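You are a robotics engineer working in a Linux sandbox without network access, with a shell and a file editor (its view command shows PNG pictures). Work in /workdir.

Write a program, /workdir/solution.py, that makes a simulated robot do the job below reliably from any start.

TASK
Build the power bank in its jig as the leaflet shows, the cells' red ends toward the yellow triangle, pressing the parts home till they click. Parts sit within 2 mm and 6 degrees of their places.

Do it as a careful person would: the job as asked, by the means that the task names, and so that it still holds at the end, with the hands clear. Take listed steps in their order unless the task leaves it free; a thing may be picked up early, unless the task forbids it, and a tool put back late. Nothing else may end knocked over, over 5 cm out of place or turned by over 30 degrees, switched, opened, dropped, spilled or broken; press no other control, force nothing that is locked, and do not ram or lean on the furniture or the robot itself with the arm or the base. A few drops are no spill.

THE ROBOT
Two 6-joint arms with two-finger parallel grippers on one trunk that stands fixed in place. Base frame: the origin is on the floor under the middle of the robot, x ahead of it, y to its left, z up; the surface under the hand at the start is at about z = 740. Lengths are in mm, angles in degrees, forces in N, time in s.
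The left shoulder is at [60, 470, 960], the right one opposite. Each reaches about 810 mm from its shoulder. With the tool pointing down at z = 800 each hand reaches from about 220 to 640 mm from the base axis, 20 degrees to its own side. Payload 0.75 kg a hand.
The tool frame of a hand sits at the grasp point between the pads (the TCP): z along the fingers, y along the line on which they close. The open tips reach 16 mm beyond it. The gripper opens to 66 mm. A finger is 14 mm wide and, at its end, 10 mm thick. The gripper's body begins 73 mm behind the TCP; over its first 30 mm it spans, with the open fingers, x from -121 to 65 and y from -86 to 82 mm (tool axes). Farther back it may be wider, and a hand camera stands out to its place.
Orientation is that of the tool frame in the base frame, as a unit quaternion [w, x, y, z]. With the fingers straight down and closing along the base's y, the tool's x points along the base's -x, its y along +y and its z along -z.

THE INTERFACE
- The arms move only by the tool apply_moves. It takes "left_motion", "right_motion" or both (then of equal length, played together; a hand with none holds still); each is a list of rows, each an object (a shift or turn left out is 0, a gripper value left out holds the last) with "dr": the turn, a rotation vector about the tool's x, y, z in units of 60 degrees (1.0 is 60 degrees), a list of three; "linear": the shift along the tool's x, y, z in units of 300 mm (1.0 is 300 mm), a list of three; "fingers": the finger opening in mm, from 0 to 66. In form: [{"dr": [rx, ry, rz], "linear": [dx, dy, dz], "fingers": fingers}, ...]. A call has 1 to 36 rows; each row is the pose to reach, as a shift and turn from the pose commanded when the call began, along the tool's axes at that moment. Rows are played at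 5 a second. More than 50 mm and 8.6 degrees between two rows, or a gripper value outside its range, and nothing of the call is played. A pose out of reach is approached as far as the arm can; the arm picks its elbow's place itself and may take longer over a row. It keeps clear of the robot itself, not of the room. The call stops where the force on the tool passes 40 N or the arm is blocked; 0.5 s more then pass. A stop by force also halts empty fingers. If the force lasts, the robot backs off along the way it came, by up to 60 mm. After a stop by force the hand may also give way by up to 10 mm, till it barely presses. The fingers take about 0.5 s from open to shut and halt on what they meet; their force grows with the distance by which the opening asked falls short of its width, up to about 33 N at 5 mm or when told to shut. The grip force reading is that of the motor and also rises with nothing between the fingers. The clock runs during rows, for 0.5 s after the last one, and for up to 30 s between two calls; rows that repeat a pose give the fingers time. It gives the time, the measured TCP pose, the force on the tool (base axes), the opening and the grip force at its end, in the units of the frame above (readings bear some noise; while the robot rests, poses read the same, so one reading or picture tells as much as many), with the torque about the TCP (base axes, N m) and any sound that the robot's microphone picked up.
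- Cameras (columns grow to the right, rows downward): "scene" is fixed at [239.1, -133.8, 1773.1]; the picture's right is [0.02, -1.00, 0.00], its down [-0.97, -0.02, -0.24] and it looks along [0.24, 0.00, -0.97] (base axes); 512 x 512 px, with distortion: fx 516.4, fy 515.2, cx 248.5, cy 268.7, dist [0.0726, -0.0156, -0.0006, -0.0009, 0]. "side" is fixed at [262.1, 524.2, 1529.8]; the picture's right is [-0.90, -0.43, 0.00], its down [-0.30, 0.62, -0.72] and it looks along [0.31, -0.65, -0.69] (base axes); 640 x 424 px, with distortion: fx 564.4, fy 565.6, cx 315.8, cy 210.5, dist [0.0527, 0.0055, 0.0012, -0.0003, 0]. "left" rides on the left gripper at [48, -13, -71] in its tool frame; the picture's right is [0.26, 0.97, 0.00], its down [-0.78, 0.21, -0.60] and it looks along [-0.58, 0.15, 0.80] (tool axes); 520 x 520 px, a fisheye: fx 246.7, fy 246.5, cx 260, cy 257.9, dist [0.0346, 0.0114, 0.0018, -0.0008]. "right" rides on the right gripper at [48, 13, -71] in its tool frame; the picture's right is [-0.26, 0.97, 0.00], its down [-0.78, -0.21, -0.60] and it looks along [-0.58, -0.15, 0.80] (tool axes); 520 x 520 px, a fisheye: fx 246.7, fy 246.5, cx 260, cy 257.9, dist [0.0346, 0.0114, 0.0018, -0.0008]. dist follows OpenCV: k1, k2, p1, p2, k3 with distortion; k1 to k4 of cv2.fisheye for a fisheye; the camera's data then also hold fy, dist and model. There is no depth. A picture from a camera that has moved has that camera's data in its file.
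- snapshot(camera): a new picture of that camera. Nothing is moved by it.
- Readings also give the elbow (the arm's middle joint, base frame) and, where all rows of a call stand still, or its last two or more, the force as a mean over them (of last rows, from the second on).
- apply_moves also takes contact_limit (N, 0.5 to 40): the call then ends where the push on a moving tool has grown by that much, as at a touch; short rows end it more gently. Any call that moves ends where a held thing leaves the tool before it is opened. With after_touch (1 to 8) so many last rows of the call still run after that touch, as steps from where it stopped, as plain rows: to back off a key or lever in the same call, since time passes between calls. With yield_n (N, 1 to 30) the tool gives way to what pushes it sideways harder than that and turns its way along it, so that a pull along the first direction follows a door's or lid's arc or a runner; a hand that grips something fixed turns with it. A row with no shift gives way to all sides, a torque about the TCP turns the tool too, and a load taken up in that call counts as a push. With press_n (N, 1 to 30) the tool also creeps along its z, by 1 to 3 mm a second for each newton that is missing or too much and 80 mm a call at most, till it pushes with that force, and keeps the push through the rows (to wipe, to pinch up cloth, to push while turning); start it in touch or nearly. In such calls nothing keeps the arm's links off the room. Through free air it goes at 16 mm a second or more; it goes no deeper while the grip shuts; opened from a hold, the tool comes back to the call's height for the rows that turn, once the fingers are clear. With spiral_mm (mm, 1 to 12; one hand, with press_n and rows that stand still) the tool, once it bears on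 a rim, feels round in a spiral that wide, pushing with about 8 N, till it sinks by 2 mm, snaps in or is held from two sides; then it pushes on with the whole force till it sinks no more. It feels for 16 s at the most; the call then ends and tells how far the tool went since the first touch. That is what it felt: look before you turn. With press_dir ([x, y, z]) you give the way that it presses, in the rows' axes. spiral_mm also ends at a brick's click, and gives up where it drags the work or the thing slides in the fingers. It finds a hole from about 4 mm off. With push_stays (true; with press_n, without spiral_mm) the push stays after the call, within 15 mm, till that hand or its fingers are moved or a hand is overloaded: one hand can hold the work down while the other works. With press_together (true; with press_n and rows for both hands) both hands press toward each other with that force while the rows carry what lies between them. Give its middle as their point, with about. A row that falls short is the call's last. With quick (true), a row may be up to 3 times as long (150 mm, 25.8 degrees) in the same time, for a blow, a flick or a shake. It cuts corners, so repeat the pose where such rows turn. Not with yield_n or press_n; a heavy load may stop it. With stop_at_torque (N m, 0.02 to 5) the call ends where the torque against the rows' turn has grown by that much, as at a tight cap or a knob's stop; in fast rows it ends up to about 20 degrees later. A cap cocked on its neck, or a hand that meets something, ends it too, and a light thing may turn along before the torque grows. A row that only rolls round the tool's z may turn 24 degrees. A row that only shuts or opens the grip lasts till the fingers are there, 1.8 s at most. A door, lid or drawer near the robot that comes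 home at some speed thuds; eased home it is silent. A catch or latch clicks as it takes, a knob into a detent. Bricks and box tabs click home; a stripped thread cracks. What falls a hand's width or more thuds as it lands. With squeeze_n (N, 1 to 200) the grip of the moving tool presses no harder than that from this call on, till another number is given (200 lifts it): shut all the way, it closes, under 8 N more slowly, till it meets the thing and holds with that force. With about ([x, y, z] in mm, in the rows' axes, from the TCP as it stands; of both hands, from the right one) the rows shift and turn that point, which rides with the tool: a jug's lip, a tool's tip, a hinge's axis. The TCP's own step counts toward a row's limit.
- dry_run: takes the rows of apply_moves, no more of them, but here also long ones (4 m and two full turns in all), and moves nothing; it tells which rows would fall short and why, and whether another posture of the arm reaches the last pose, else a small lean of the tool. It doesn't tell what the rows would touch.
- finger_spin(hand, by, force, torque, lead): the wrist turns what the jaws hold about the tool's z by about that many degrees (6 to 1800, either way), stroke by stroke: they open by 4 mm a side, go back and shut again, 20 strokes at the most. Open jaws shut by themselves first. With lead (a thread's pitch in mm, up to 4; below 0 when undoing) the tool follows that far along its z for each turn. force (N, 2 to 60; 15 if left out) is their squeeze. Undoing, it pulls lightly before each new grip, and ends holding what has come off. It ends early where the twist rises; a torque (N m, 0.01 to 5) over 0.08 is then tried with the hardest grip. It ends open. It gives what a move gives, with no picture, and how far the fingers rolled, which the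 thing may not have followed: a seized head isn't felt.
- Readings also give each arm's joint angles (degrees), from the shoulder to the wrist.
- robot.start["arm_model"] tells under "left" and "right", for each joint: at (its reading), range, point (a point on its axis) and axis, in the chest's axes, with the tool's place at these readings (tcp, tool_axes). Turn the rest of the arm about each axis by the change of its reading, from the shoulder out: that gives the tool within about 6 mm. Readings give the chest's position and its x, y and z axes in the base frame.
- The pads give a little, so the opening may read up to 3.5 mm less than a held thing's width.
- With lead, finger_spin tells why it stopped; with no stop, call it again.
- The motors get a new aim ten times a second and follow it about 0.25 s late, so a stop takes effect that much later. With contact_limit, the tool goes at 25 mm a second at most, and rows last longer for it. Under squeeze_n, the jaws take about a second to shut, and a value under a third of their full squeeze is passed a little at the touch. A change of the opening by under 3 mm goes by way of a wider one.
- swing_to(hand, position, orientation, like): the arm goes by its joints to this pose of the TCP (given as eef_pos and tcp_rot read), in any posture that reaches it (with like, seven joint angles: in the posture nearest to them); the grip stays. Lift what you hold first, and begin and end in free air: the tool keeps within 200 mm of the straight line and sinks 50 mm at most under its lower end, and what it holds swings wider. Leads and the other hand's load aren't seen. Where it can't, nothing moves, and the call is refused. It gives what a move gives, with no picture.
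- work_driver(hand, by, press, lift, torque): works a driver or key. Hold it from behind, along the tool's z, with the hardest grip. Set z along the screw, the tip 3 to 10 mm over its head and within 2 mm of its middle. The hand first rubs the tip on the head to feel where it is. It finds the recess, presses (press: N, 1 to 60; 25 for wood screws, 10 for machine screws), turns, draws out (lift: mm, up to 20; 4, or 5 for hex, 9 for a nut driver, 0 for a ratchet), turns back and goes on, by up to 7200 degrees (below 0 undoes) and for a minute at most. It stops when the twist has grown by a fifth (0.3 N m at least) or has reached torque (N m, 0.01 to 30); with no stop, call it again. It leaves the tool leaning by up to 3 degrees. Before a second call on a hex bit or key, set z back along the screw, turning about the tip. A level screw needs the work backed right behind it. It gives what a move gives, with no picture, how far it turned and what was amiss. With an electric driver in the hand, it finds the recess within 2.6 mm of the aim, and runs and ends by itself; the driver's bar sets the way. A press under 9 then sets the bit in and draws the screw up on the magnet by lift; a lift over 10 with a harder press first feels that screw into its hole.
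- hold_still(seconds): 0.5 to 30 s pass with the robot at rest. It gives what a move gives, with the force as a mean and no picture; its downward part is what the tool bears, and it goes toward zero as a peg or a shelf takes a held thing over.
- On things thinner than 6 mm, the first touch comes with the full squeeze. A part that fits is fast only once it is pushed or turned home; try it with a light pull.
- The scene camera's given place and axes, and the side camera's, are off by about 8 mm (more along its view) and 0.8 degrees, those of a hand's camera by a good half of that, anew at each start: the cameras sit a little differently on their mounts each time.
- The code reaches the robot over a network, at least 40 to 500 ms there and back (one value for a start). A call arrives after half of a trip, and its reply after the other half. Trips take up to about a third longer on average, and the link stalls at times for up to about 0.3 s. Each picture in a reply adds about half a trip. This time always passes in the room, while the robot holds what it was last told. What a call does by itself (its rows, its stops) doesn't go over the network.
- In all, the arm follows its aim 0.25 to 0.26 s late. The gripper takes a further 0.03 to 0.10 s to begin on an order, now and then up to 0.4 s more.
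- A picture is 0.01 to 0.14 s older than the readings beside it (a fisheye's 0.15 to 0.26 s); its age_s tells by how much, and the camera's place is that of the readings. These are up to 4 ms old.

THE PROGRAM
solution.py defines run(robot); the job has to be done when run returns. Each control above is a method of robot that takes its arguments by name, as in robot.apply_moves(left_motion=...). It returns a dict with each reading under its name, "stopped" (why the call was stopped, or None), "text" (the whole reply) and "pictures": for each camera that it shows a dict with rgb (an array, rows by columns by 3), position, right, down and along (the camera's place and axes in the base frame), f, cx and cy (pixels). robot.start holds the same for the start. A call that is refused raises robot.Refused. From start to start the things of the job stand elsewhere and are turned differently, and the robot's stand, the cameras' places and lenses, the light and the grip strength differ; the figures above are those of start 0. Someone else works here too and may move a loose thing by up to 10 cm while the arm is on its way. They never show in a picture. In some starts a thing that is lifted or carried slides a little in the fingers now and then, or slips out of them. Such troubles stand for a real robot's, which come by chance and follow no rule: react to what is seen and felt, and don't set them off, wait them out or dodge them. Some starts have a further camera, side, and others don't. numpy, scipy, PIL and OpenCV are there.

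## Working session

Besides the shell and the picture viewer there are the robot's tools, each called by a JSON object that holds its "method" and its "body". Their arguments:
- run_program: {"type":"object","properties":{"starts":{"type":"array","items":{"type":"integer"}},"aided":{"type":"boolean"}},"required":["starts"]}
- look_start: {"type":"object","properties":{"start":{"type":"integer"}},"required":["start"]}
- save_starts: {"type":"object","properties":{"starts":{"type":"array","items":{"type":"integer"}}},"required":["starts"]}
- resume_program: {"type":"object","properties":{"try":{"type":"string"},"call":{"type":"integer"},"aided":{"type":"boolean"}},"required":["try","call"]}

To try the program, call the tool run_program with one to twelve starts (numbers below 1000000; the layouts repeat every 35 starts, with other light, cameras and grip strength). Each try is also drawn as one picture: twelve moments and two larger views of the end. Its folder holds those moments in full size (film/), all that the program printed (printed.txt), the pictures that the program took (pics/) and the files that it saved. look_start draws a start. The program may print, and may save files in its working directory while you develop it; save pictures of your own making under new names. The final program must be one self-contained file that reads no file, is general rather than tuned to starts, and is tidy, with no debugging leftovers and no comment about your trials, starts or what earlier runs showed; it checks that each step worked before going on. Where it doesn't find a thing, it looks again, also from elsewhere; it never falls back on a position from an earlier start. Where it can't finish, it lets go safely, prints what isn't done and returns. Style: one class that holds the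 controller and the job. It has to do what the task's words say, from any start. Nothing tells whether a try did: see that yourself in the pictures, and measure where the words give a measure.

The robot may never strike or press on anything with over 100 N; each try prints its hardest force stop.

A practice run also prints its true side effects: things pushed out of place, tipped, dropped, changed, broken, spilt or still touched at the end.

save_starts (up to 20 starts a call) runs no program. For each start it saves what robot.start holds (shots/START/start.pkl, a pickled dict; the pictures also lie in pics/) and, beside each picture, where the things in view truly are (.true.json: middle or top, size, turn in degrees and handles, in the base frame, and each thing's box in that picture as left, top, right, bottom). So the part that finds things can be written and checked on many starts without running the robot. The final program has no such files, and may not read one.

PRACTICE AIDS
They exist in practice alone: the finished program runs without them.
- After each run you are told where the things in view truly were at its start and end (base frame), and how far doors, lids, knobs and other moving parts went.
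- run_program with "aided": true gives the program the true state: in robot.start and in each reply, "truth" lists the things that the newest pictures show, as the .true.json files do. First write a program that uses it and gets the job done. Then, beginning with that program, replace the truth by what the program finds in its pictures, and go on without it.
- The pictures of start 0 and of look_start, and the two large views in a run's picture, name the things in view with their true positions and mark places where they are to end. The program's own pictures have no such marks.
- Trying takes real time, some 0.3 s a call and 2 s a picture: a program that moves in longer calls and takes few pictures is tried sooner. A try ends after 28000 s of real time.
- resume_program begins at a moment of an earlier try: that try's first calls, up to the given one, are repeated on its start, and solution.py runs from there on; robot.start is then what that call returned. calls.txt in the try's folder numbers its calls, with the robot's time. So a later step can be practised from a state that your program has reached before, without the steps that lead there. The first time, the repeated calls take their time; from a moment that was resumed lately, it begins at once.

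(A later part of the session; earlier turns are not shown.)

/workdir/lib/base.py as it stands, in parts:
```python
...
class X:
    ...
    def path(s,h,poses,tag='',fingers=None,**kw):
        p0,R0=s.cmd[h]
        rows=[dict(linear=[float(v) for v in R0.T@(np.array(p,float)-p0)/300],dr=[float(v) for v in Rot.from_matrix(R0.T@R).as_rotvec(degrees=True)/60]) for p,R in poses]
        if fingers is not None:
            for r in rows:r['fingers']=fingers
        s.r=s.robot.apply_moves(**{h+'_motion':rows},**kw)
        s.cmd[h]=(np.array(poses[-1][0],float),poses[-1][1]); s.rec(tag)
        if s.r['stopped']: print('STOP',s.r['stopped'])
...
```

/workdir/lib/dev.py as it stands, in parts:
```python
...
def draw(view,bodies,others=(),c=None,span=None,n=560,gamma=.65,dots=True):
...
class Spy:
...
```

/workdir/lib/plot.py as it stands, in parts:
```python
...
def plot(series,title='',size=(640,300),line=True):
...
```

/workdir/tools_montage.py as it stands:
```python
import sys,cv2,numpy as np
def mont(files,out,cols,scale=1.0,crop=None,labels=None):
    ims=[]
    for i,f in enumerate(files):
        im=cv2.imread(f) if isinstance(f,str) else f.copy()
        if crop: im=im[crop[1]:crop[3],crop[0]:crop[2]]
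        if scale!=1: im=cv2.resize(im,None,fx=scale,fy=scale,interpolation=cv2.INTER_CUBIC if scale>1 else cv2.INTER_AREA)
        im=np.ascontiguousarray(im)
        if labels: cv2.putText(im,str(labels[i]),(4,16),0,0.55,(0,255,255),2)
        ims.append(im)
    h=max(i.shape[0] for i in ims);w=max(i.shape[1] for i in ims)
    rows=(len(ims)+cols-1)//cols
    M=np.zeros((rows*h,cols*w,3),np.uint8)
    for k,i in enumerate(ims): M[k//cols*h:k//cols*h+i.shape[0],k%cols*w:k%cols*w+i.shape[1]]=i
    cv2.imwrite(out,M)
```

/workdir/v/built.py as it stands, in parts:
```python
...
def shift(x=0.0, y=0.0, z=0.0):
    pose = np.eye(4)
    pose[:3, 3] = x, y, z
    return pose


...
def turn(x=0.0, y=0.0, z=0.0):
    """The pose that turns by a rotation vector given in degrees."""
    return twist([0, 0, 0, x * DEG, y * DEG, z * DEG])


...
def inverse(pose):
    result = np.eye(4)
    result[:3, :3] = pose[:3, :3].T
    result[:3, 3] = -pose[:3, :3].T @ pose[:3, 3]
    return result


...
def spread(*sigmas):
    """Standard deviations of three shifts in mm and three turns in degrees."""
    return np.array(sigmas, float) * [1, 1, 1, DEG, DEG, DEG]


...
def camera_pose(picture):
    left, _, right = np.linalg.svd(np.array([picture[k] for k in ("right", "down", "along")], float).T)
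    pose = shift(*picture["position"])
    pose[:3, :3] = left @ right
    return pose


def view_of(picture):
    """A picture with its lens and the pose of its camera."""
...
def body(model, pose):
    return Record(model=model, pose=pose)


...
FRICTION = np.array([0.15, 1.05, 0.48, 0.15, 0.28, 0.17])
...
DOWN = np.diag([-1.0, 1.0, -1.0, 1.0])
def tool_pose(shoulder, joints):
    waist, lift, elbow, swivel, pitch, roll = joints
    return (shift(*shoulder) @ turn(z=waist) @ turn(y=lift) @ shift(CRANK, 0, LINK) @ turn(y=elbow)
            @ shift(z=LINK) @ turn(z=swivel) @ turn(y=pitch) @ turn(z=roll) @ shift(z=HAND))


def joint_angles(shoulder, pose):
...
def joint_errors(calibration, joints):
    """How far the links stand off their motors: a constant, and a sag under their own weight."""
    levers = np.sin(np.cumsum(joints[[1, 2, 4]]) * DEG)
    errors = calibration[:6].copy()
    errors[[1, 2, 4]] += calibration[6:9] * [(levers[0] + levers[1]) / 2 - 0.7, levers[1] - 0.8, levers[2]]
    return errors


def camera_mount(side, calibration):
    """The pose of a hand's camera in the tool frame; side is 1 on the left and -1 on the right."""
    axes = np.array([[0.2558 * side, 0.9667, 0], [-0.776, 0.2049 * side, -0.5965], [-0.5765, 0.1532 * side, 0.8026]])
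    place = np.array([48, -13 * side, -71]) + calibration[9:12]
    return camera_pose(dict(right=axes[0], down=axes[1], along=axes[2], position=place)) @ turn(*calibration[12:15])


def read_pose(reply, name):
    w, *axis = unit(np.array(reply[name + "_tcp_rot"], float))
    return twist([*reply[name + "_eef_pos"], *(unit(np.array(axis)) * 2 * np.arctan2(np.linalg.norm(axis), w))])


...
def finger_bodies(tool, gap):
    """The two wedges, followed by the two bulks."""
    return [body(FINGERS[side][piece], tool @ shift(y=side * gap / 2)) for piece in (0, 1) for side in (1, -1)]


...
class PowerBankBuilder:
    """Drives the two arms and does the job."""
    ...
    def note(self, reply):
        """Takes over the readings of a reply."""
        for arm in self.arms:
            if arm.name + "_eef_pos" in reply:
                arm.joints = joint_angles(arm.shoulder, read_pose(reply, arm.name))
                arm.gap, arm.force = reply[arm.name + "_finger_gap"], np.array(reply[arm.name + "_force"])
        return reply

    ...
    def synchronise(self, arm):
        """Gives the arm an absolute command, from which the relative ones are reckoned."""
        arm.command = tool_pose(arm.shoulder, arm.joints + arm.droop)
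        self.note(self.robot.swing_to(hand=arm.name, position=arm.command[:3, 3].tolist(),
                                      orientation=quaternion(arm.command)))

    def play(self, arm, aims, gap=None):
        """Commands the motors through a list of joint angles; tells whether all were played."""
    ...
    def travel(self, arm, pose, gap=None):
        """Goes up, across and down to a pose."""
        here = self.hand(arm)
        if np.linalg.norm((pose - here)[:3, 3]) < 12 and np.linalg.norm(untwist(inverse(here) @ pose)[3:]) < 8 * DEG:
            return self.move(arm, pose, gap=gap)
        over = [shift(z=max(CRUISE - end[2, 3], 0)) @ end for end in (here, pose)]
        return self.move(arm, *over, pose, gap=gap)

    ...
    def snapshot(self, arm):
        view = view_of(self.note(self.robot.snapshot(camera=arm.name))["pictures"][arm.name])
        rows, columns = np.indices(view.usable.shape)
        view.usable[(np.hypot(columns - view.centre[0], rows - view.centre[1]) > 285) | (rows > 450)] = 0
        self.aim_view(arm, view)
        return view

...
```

View /workdir/v/a.png

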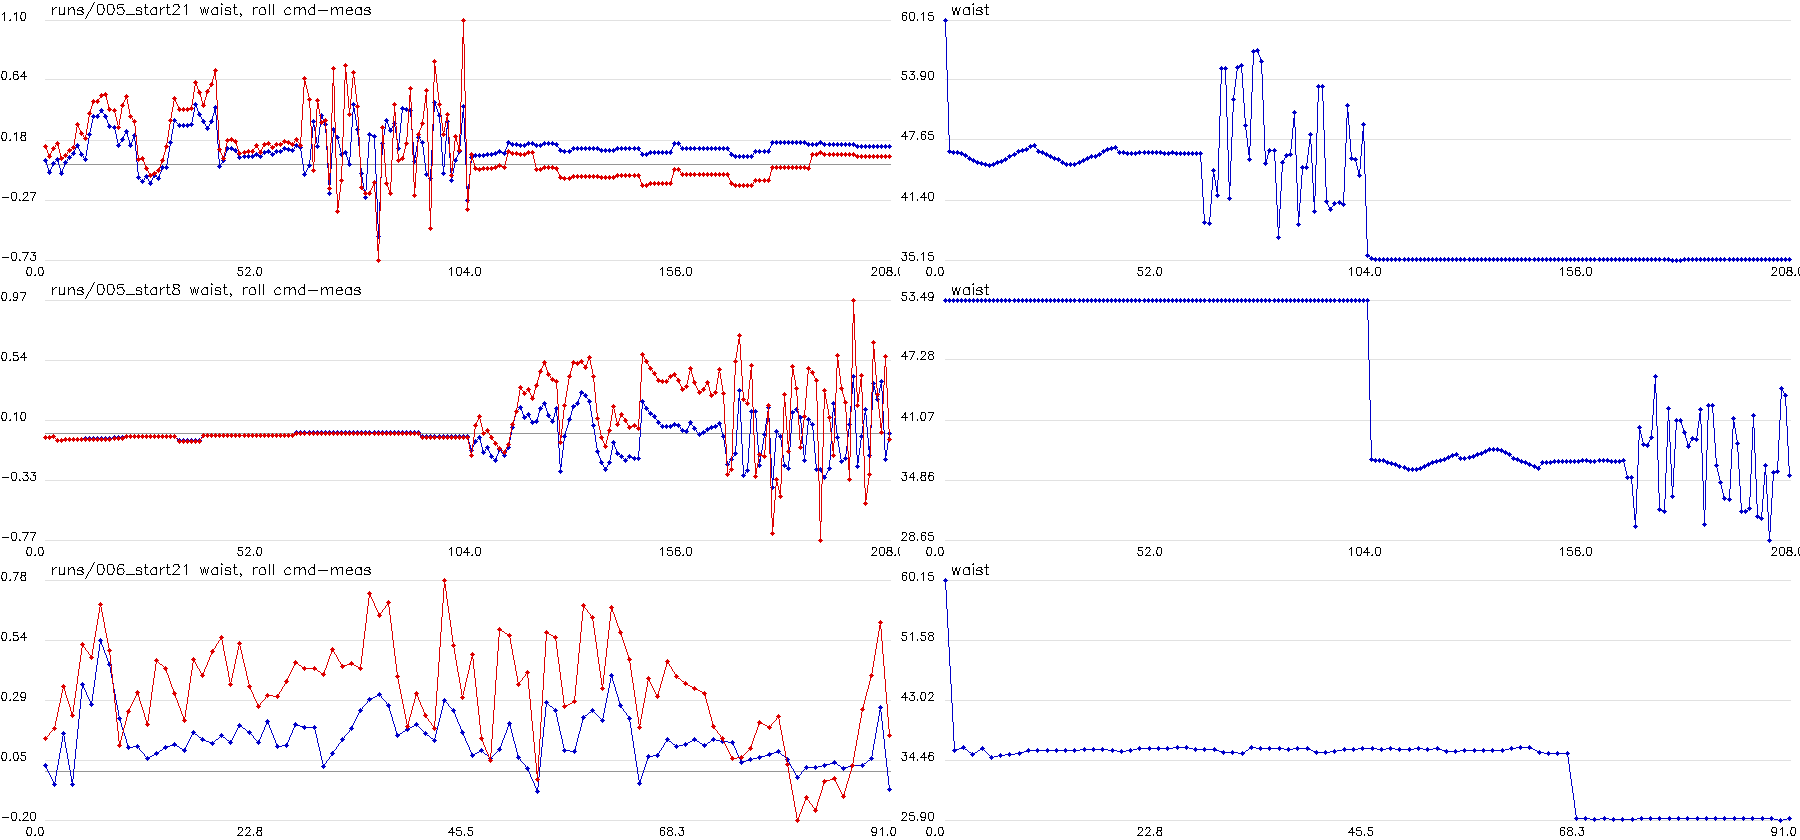

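```bash
cd /workdir
cat > solution.py <<'E'
import sys; sys.path.insert(0,'/workdir')
from lib.dev import *
def run(robot):
    robot=Spy(robot);b=PowerBankBuilder(robot);arm=b.left;b.synchronise(arm);log=[]
    def rec(tag):log.append(dict(tag=tag,t=robot.last['clock'],q=arm.joints.copy(),c=joint_angles(arm.shoulder,arm.command),f=arm.force.copy()))
    def hold(t,tag):b.note(robot.hold_still(seconds=t));rec(tag)
    b.travel(arm,shift(400,180,840)@DOWN);c=joint_angles(arm.shoulder,arm.command);rec('a')
    for i in range(12):hold(1,'a')
    for s in(.5,-.5,.9,-.9,0):
        b.play(arm,[c+s*FRICTION]);rec('b')
        for i in range(8):hold(.5 if i<4 else 2,'b')
    for amp in(.03,.1,.3,1,3):
        for i in range(8):
            b.play(arm,[c+amp*np.array([0,1,0,0,0,0]),c-amp*np.array([0,1,0,0,0,0]),c]);rec('c%g'%amp);hold(3,'d%g'%amp)
    for i in range(8):b.play(arm,[c]*5);rec('e');hold(3,'f')
    for i in range(30):b.play(arm,[c+.05*(i+1)*np.array([1,1,-1,1,1,1])]);rec('g')
    pickle.dump(log,open('log.pkl','wb'))
E
```

```text
(no output)
```

{"method": "run_program", "body": {"starts": [22], "aided": true}}

```text
start 22: the program ran to its end; ended at 359 s after 185 calls; force stops 0; side effects: none; picture: runs/011_start22/film.png
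truly, at the start (base frame, mm): lower shell middle [328.0, 93.0, 760.0], turned -90.0 degrees; upper shell middle [328.0, 13.0, 759.0], turned -90.0 degrees; lithium cell middle [557.0, -179.0, 749.0], turned -97.0 degrees; lithium cell middle [394.0, -190.0, 749.0], turned -152.0 degrees; lithium cell middle [325.0, -140.0, 754.0], turned 44.0 degrees; lithium cell middle [652.0, -110.0, 749.0], turned 98.0 degrees; charge board middle [480.0, 93.0, 755.0], turned -90.0 degrees; charge indicator middle [480.0, 35.0, 758.0], turned -90.0 degrees; power button middle [291.0, -198.0, 747.0], turned -69.0 degrees; indicator window middle [480.0, -55.0, 755.0], turned -90.0 degrees; port panel middle [441.0, 30.0, 754.0], turned 88.0 degrees; torch panel middle [547.0, 72.0, 752.0], turned 0.0 degrees; power bank parts board middle [380.0, -15.0, 751.0], turned -90.0 degrees; power bank jig middle [365.0, 200.0, 753.0], turned -90.0 degrees; replacement screen middle [305.0, -283.0, 754.0], turned -90.0 degrees; pressure plate middle [465.0, -283.0, 757.0], turned -90.0 degrees
truly, at the end (base frame, mm): lower shell middle [328.0, 93.0, 760.0], turned -90.0 degrees; upper shell middle [328.0, 13.0, 759.0], turned -90.0 degrees; lithium cell middle [557.0, -179.0, 749.0], turned -97.0 degrees; lithium cell middle [394.0, -190.0, 749.0], turned -152.0 degrees; lithium cell middle [325.0, -140.0, 754.0], turned 44.0 degrees; lithium cell middle [652.0, -110.0, 749.0], turned 98.0 degrees; charge board middle [480.0, 93.0, 755.0], turned -90.0 degrees; charge indicator middle [480.0, 35.0, 758.0], turned -90.0 degrees; power button middle [291.0, -198.0, 747.0], turned -69.0 degrees; indicator window middle [480.0, -55.0, 755.0], turned -90.0 degrees; port panel middle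 [441.0, 30.0, 754.0], turned 88.0 degrees; torch panel middle [547.0, 72.0, 752.0], turned 0.0 degrees; power bank jig middle [365.0, 200.0, 753.0], turned -90.0 degrees; power bank parts board middle [380.0, -15.0, 751.0], turned -90.0 degrees; power bank leaflet middle [732.0, 236.0, 873.0], turned -92.0 degrees; replacement screen middle [305.0, -283.0, 754.0], turned -90.0 degrees
```

```bash
cd /workdir && cat > /tmp/t.py <<'E'
from lib.dev import *
from lib.plot import plot
from tools_montage import mont
L=pickle.load(open(sorted(glob.glob('runs/011*/log.pkl'))[0],'rb'))
t=np.array([l['t'] for l in L]);q=np.array([l['q'] for l in L]);c=np.array([l['c'] for l in L])
print([(l['tag'],l['t']) for i,l in enumerate(L) if l['tag'][0] in'bceg' and l['tag'] not in [m['tag'] for m in L[:i]]])
mont([plot([(t,q[:,j]-q[12,j]),(t,c[:,j]-c[0,j])],'j%d'%j,(1800,260)) for j in range(6)],'v/a.png',1)
E
./py /tmp/t.py
```

```text
[('b', 23.8), ('c0.03', 102.3), ('c0.1', 140.9), ('c0.3', 179.2), ('c1', 217.6), ('c3', 256.1), ('e', 295.0), ('g', 335.8)]
```

View /workdir/v/a.png

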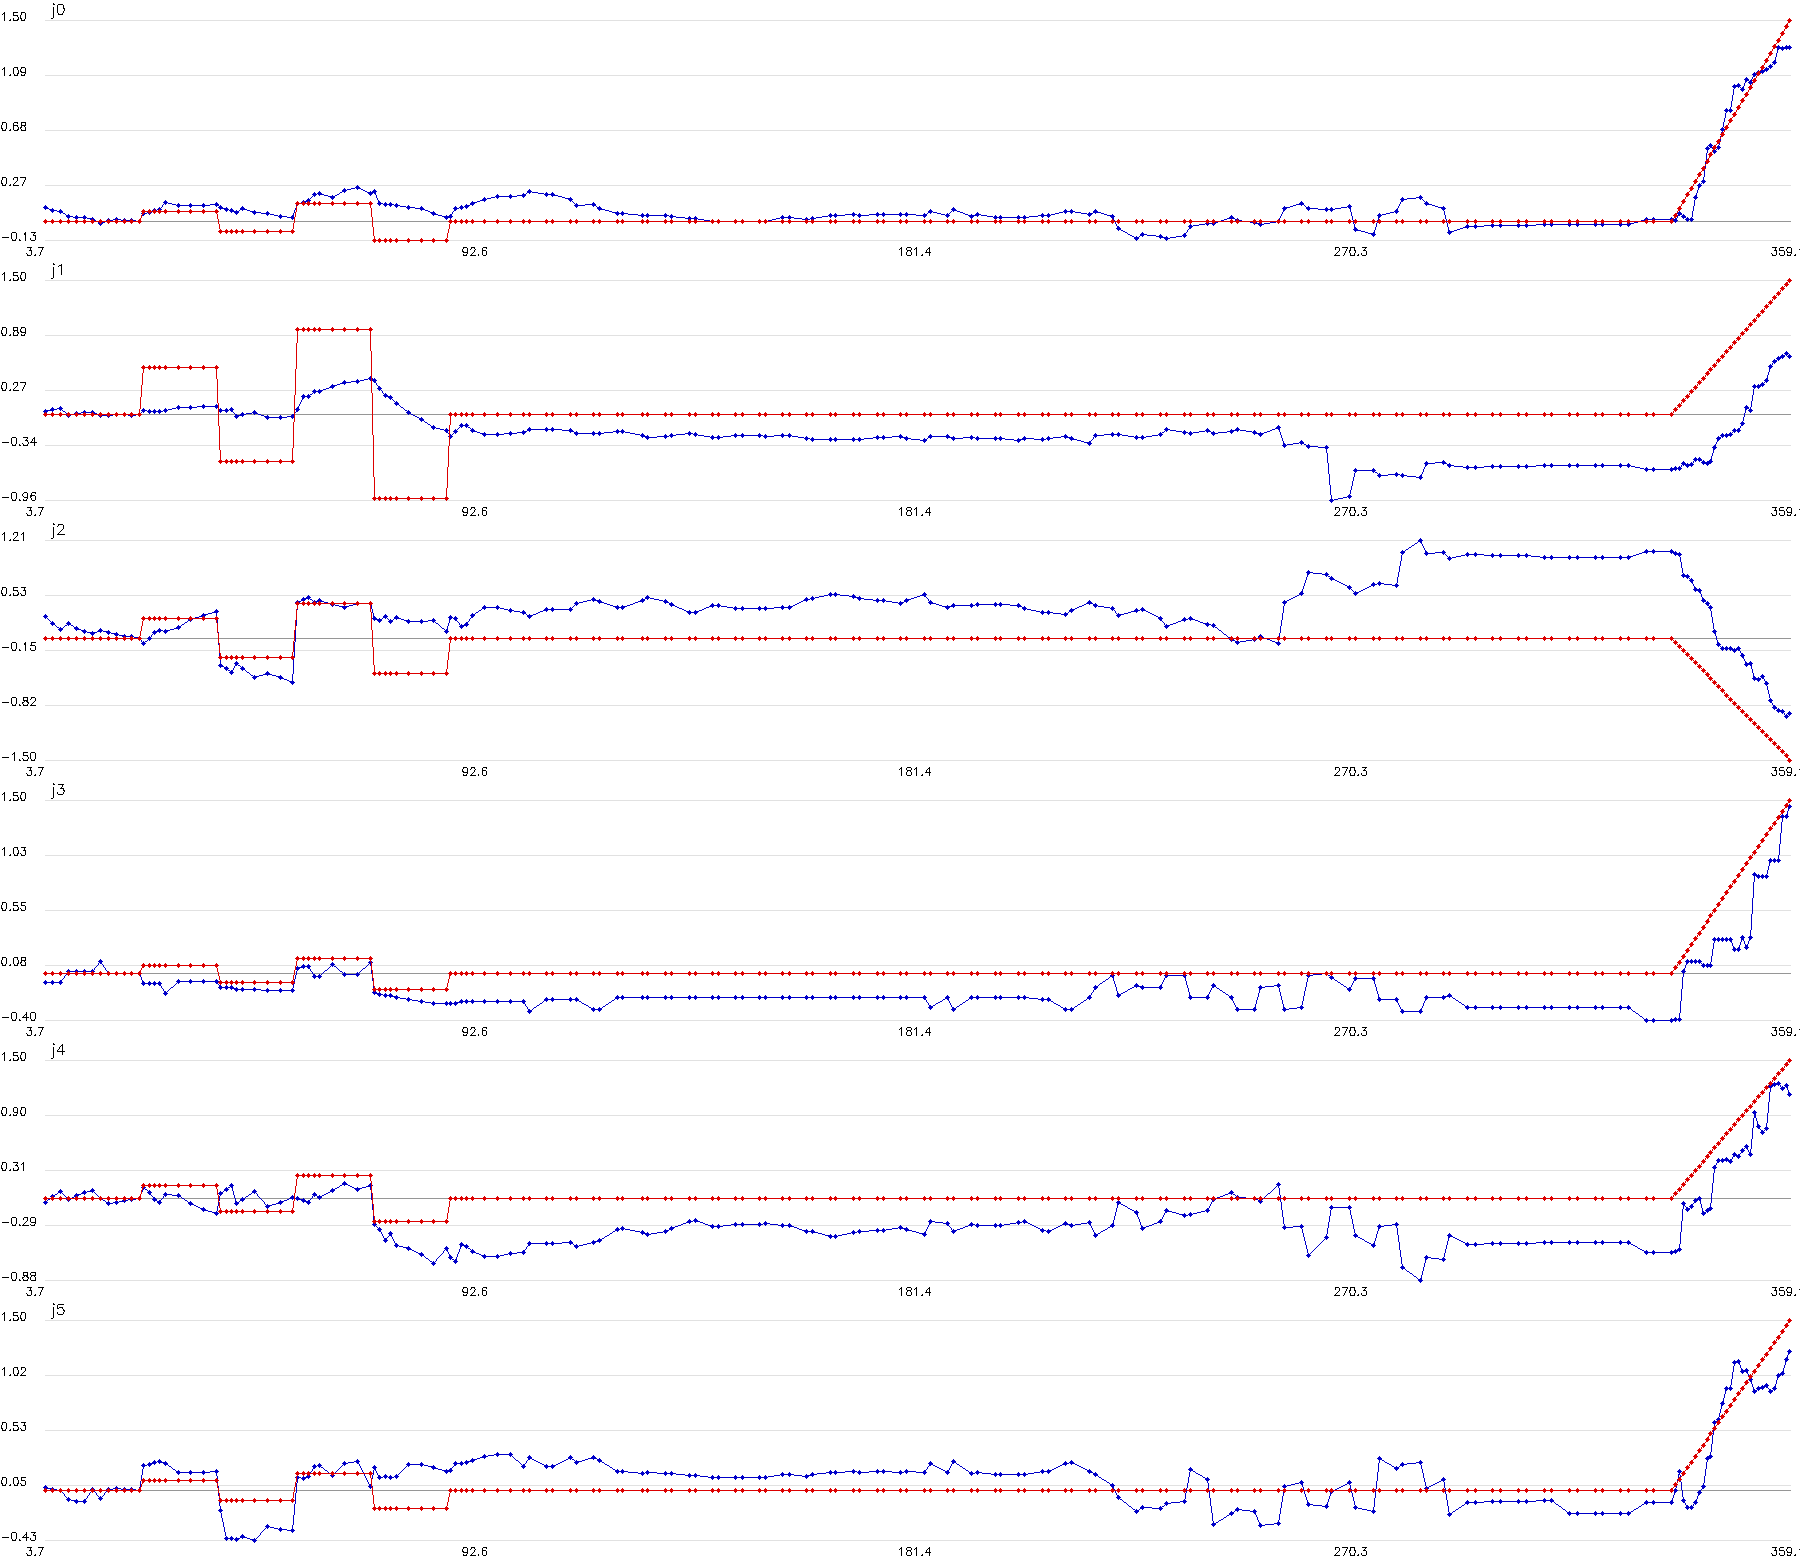

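```bash
cd /workdir && cat > /tmp/t.py <<'E'
from lib.dev import *
np.set_printoptions(precision=3)
L=pickle.load(open('runs/007_start22/log.pkl','rb'))
sh=np.array([60,470,960.]);A=[];B=[];C=[]
for l in L:
    if 'pic' in l and l['cam']=='left':
        T=read_pose(l['r'],'left');cam=camera_pose(l['pic']);j=np.array(l['r']['left_joint angles'])[[0,1,3,4,5,6]]*[-1,1,1,-1,1,-1]
        Tc=cam@inverse(camera_mount(1,np.zeros(15)));Tj=tool_pose(sh,j)
        A.append(six(inverse(T)@Tc));B.append(joint_angles(sh,T)-j);C.append(joint_angles(sh,Tc)-j)
for X in(A,B,C):print(np.mean(X,0),np.std(X,0))
print({k:v for k,v in l['pic'].items() if k!='rgb'})
print(open('an4.py').read())
E
./py /tmp/t.py; cat runs/010_start22/pics/0*_left.json | tail -c 700
```

```text
[ 0.065  0.107  0.507 -0.017  0.007 -0.001] [0.433 0.262 0.148 0.06  0.046 0.035]
[ 0.006 -0.13   0.112 -0.015 -0.002 -0.033] [0.042 0.051 0.099 0.065 0.101 0.075]
[-0.039 -0.131  0.236  0.048 -0.119 -0.113] [0.044 0.081 0.134 0.05  0.106 0.057]
g": [0.0895, 0.6103, -0.7871], "f": 246.7, "cx": 260.0, "cy": 257.9, "fy": 246.5, "dist": [0.0346, 0.0114, 0.0018, -0.0008], "model": "fisheye", "age_s": 0.183}{"position": [362.2, 181.8, 881.5], "right": [-0.2299, 0.9728, 0.0253], "down": [0.7759, 0.1676, 0.6081], "along": [0.5874, 0.1595, -0.7934], "f": 246.7, "cx": 260.0, "cy": 257.9, "fy": 246.5, "dist": [0.0346, 0.0114, 0.0018, -0.0008], "model": "fisheye", "age_s": 0.177}{"position": [272.5, 208.8, 863.5], "right": [0.2987, 0.954, 0.0247], "down": [0.757, -0.2526, 0.6026], "along": [0.5812, -0.1613, -0.7976], "f": 246.7, "cx": 260.0, "cy": 257.9, "fy": 246.5, "dist": [0.0346, 0.0114, 0.0018, -0.0008], "model": "fisheye", "age_s": 0.16}Traceback (most recent call last):
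  File "/tmp/t.py", line 11, in <module>
    print({k:v for k,v in l['pic'].items() if k!='rgb'})
                          ~^^^^^^^
KeyError: 'pic'
```

```bash
cd /workdir && cat > solution.py <<'E'
import sys; sys.path.insert(0,'/workdir')
from lib.dev import *
def run(robot):
    robot=Spy(robot);b=PowerBankBuilder(robot);arm=b.left;b.synchronise(arm);log=[]
    def rec(tag):
        r=dict(robot.last);r.pop('truth',0);d=dict(tag=tag,t=robot.last['clock'],q=arm.joints.copy(),c=joint_angles(arm.shoulder,arm.command),r=r)
        d['pic']=robot.snapshot(camera='left')['pictures']['left'];log.append(d)
    def hold(t,tag):b.note(robot.hold_still(seconds=t));rec(tag)
    b.travel(arm,shift(310,190,800)@DOWN);c=joint_angles(arm.shoulder,arm.command);rec('a')
    for i in range(2):hold(3,'a')
    for s in(.5,-.5,.9,-.9,0):
        b.play(arm,[c+s*FRICTION]);rec('b');hold(3,'b')
    for amp in(.03,.3,2):
        for i in range(7):
            b.play(arm,[c+amp*np.array([0,1,0,0,0,0]),c-amp*np.array([0,1,0,0,0,0]),c]);rec('c%g'%amp)
    for i in range(30):b.play(arm,[c+.05*(i+1)*np.array([1,-1,-1,1,1,1])]);rec('g')
    pickle.dump(log,open('log.pkl','wb'))
E
cat > /tmp/t.py <<'E'
from lib.dev import *
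from lib.plot import plot
from tools_montage import mont
L=pickle.load(open(sorted(glob.glob('runs/012*/log.pkl'))[0],'rb'))
cal=pickle.load(open('runs/010_start22/log.pkl','rb'))['state'];sh=np.array([60,470,960.])
J=shift(cal[30],cal[31],740)@turn(z=cal[32]);cal=cal[:15];M=camera_mount(1,cal);O=[body(DESK,np.eye(4))]
R=[];C=[];Tt=[];P=[];fix=np.eye(4)
for l in L:
    v=view_of(l['pic']);T=tool_pose(sh,l['q']+joint_errors(cal,l['q']));v.pose=T@M;v.fingers=finger_bodies(T,66);v.usable[450:]=0
    h=shift(*T[:3,3])
    if l is L[0]:J=fit([v],[body(JIG,J)],O,h,spread(5,5,5,1,1,1),10,(6,3,2)).motion@J
    f=fit([v],[body(JIG,J)],O,h,spread(5,5,5,1,1,1),0,(5,3,2))
    R.append(T);Tt.append(inverse(f.motion)@T);C.append(tool_pose(sh,l['c']+joint_errors(cal,l['c'])))
    j=np.array(l['r']['left_joint angles'])[[0,1,3,4,5,6]]*[-1,1,1,-1,1,-1];P.append(tool_pose(sh,j+joint_errors(cal,j)))
f=lambda X:np.array([six(shift(*-X[0][:3,3])@x@inverse(X[0])@shift(*X[0][:3,3])) for x in X])
R,C,Tt,P=f(R),f(C),f(Tt),f(P);n=np.arange(len(R));C[:31]=np.clip(C[:31],-3,3)
print((R-Tt).std(0),(P-Tt).std(0))
mont([plot([(n[:40],R[:40,j]),(n[:40],Tt[:40,j])] if k==0 else [(n,(R-Tt)[:,j])],'xyzRPY'[j]+(' blue=read red=true' if k==0 else ' read-true'),(900,240)) for j in range(6) for k in(0,1)],'v/a.png',2)
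E
```

```text
(no output)
```

{"method": "run_program", "body": {"starts": [22], "aided": true}}

```text
start 22: the program ran to its end; ended at 93 s after 129 calls; force stops 0; side effects: none; picture: runs/012_start22/film.png
truly, at the start (base frame, mm): lower shell middle [328.0, 93.0, 760.0], turned -90.0 degrees; upper shell middle [328.0, 13.0, 759.0], turned -90.0 degrees; lithium cell middle [557.0, -179.0, 749.0], turned -97.0 degrees; lithium cell middle [394.0, -190.0, 749.0], turned -152.0 degrees; lithium cell middle [325.0, -140.0, 754.0], turned 44.0 degrees; lithium cell middle [652.0, -110.0, 749.0], turned 98.0 degrees; charge board middle [480.0, 93.0, 755.0], turned -90.0 degrees; charge indicator middle [480.0, 35.0, 758.0], turned -90.0 degrees; power button middle [291.0, -198.0, 747.0], turned -69.0 degrees; indicator window middle [480.0, -55.0, 755.0], turned -90.0 degrees; port panel middle [441.0, 30.0, 754.0], turned 88.0 degrees; torch panel middle [547.0, 72.0, 752.0], turned 0.0 degrees; power bank parts board middle [380.0, -15.0, 751.0], turned -90.0 degrees; power bank jig middle [365.0, 200.0, 753.0], turned -90.0 degrees; replacement screen middle [305.0, -283.0, 754.0], turned -90.0 degrees; pressure plate middle [465.0, -283.0, 757.0], turned -90.0 degrees
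truly, at the end (base frame, mm): lower shell middle [328.0, 93.0, 760.0], turned -90.0 degrees; upper shell middle [328.0, 13.0, 759.0], turned -90.0 degrees; lithium cell middle [557.0, -179.0, 749.0], turned -97.0 degrees; lithium cell middle [394.0, -190.0, 749.0], turned -152.0 degrees; lithium cell middle [325.0, -140.0, 754.0], turned 44.0 degrees; lithium cell middle [652.0, -110.0, 749.0], turned 98.0 degrees; charge board middle [480.0, 93.0, 755.0], turned -90.0 degrees; charge indicator middle [480.0, 35.0, 758.0], turned -90.0 degrees; power button middle [291.0, -198.0, 747.0], turned -69.0 degrees; indicator window middle [480.0, -55.0, 755.0], turned -90.0 degrees; port panel middle [441.0, 30.0, 754.0], turned 88.0 degrees; torch panel middle [547.0, 72.0, 752.0], turned 0.0 degrees; power bank jig middle [365.0, 200.0, 753.0], turned -90.0 degrees; power bank parts board middle [380.0, -15.0, 751.0], turned -90.0 degrees; replacement screen middle [305.0, -283.0, 754.0], turned -90.0 degrees; pressure plate middle [465.0, -283.0, 757.0], turned -90.0 degrees
```

```bash
cd /workdir && ./py /tmp/t.py
```

```text
[0.13 0.17 0.14 0.07 0.05 0.05] [0.29 0.27 0.25 0.06 0.05 0.06]
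```

View /workdir/v/a.png

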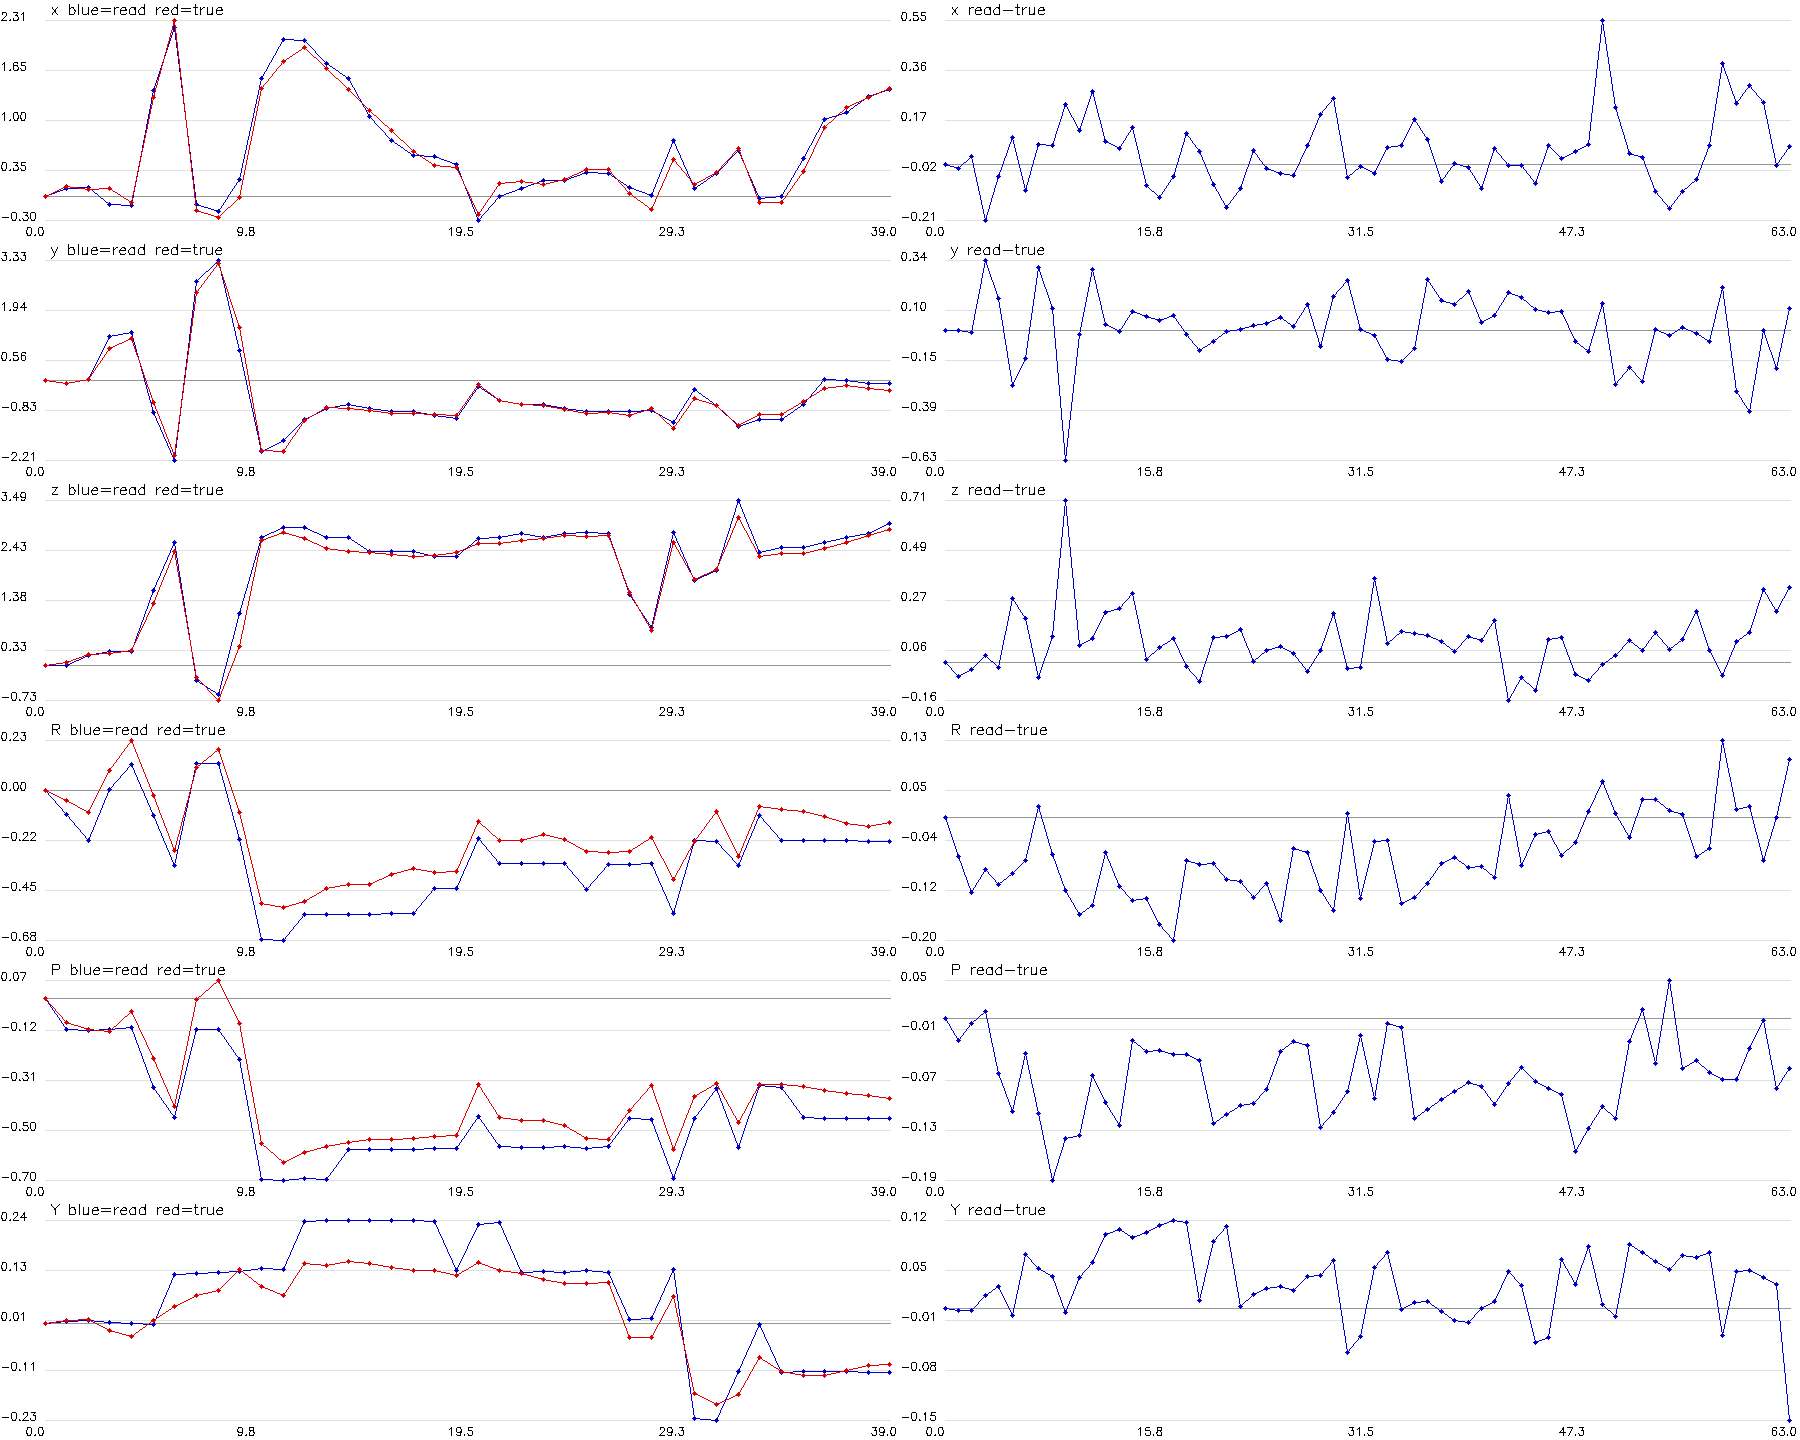

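```bash
cd /workdir && ls && wc -l src/*.py lib/*.py
```

```text
an1.py
an2.py
an3.py
an4.py
lib
meas.pkl
meas.py
pics
py
runs
sfm.py
shots
solution.py
src
start0
tab.py
tab2.py
tools_montage.py
v
   78 src/a_head.py
   57 src/b_solids.py
   75 src/c_models.py
  240 src/d_vision.py
   67 src/e_arms.py
  144 src/h_control.py
   96 src/i_sight.py
   32 lib/base.py
   25 lib/ctl.py
   30 lib/dev.py
   28 lib/dv.py
   23 lib/kin.py
   32 lib/ortho.py
   17 lib/plot.py
   49 lib/pm.py
  993 total
```

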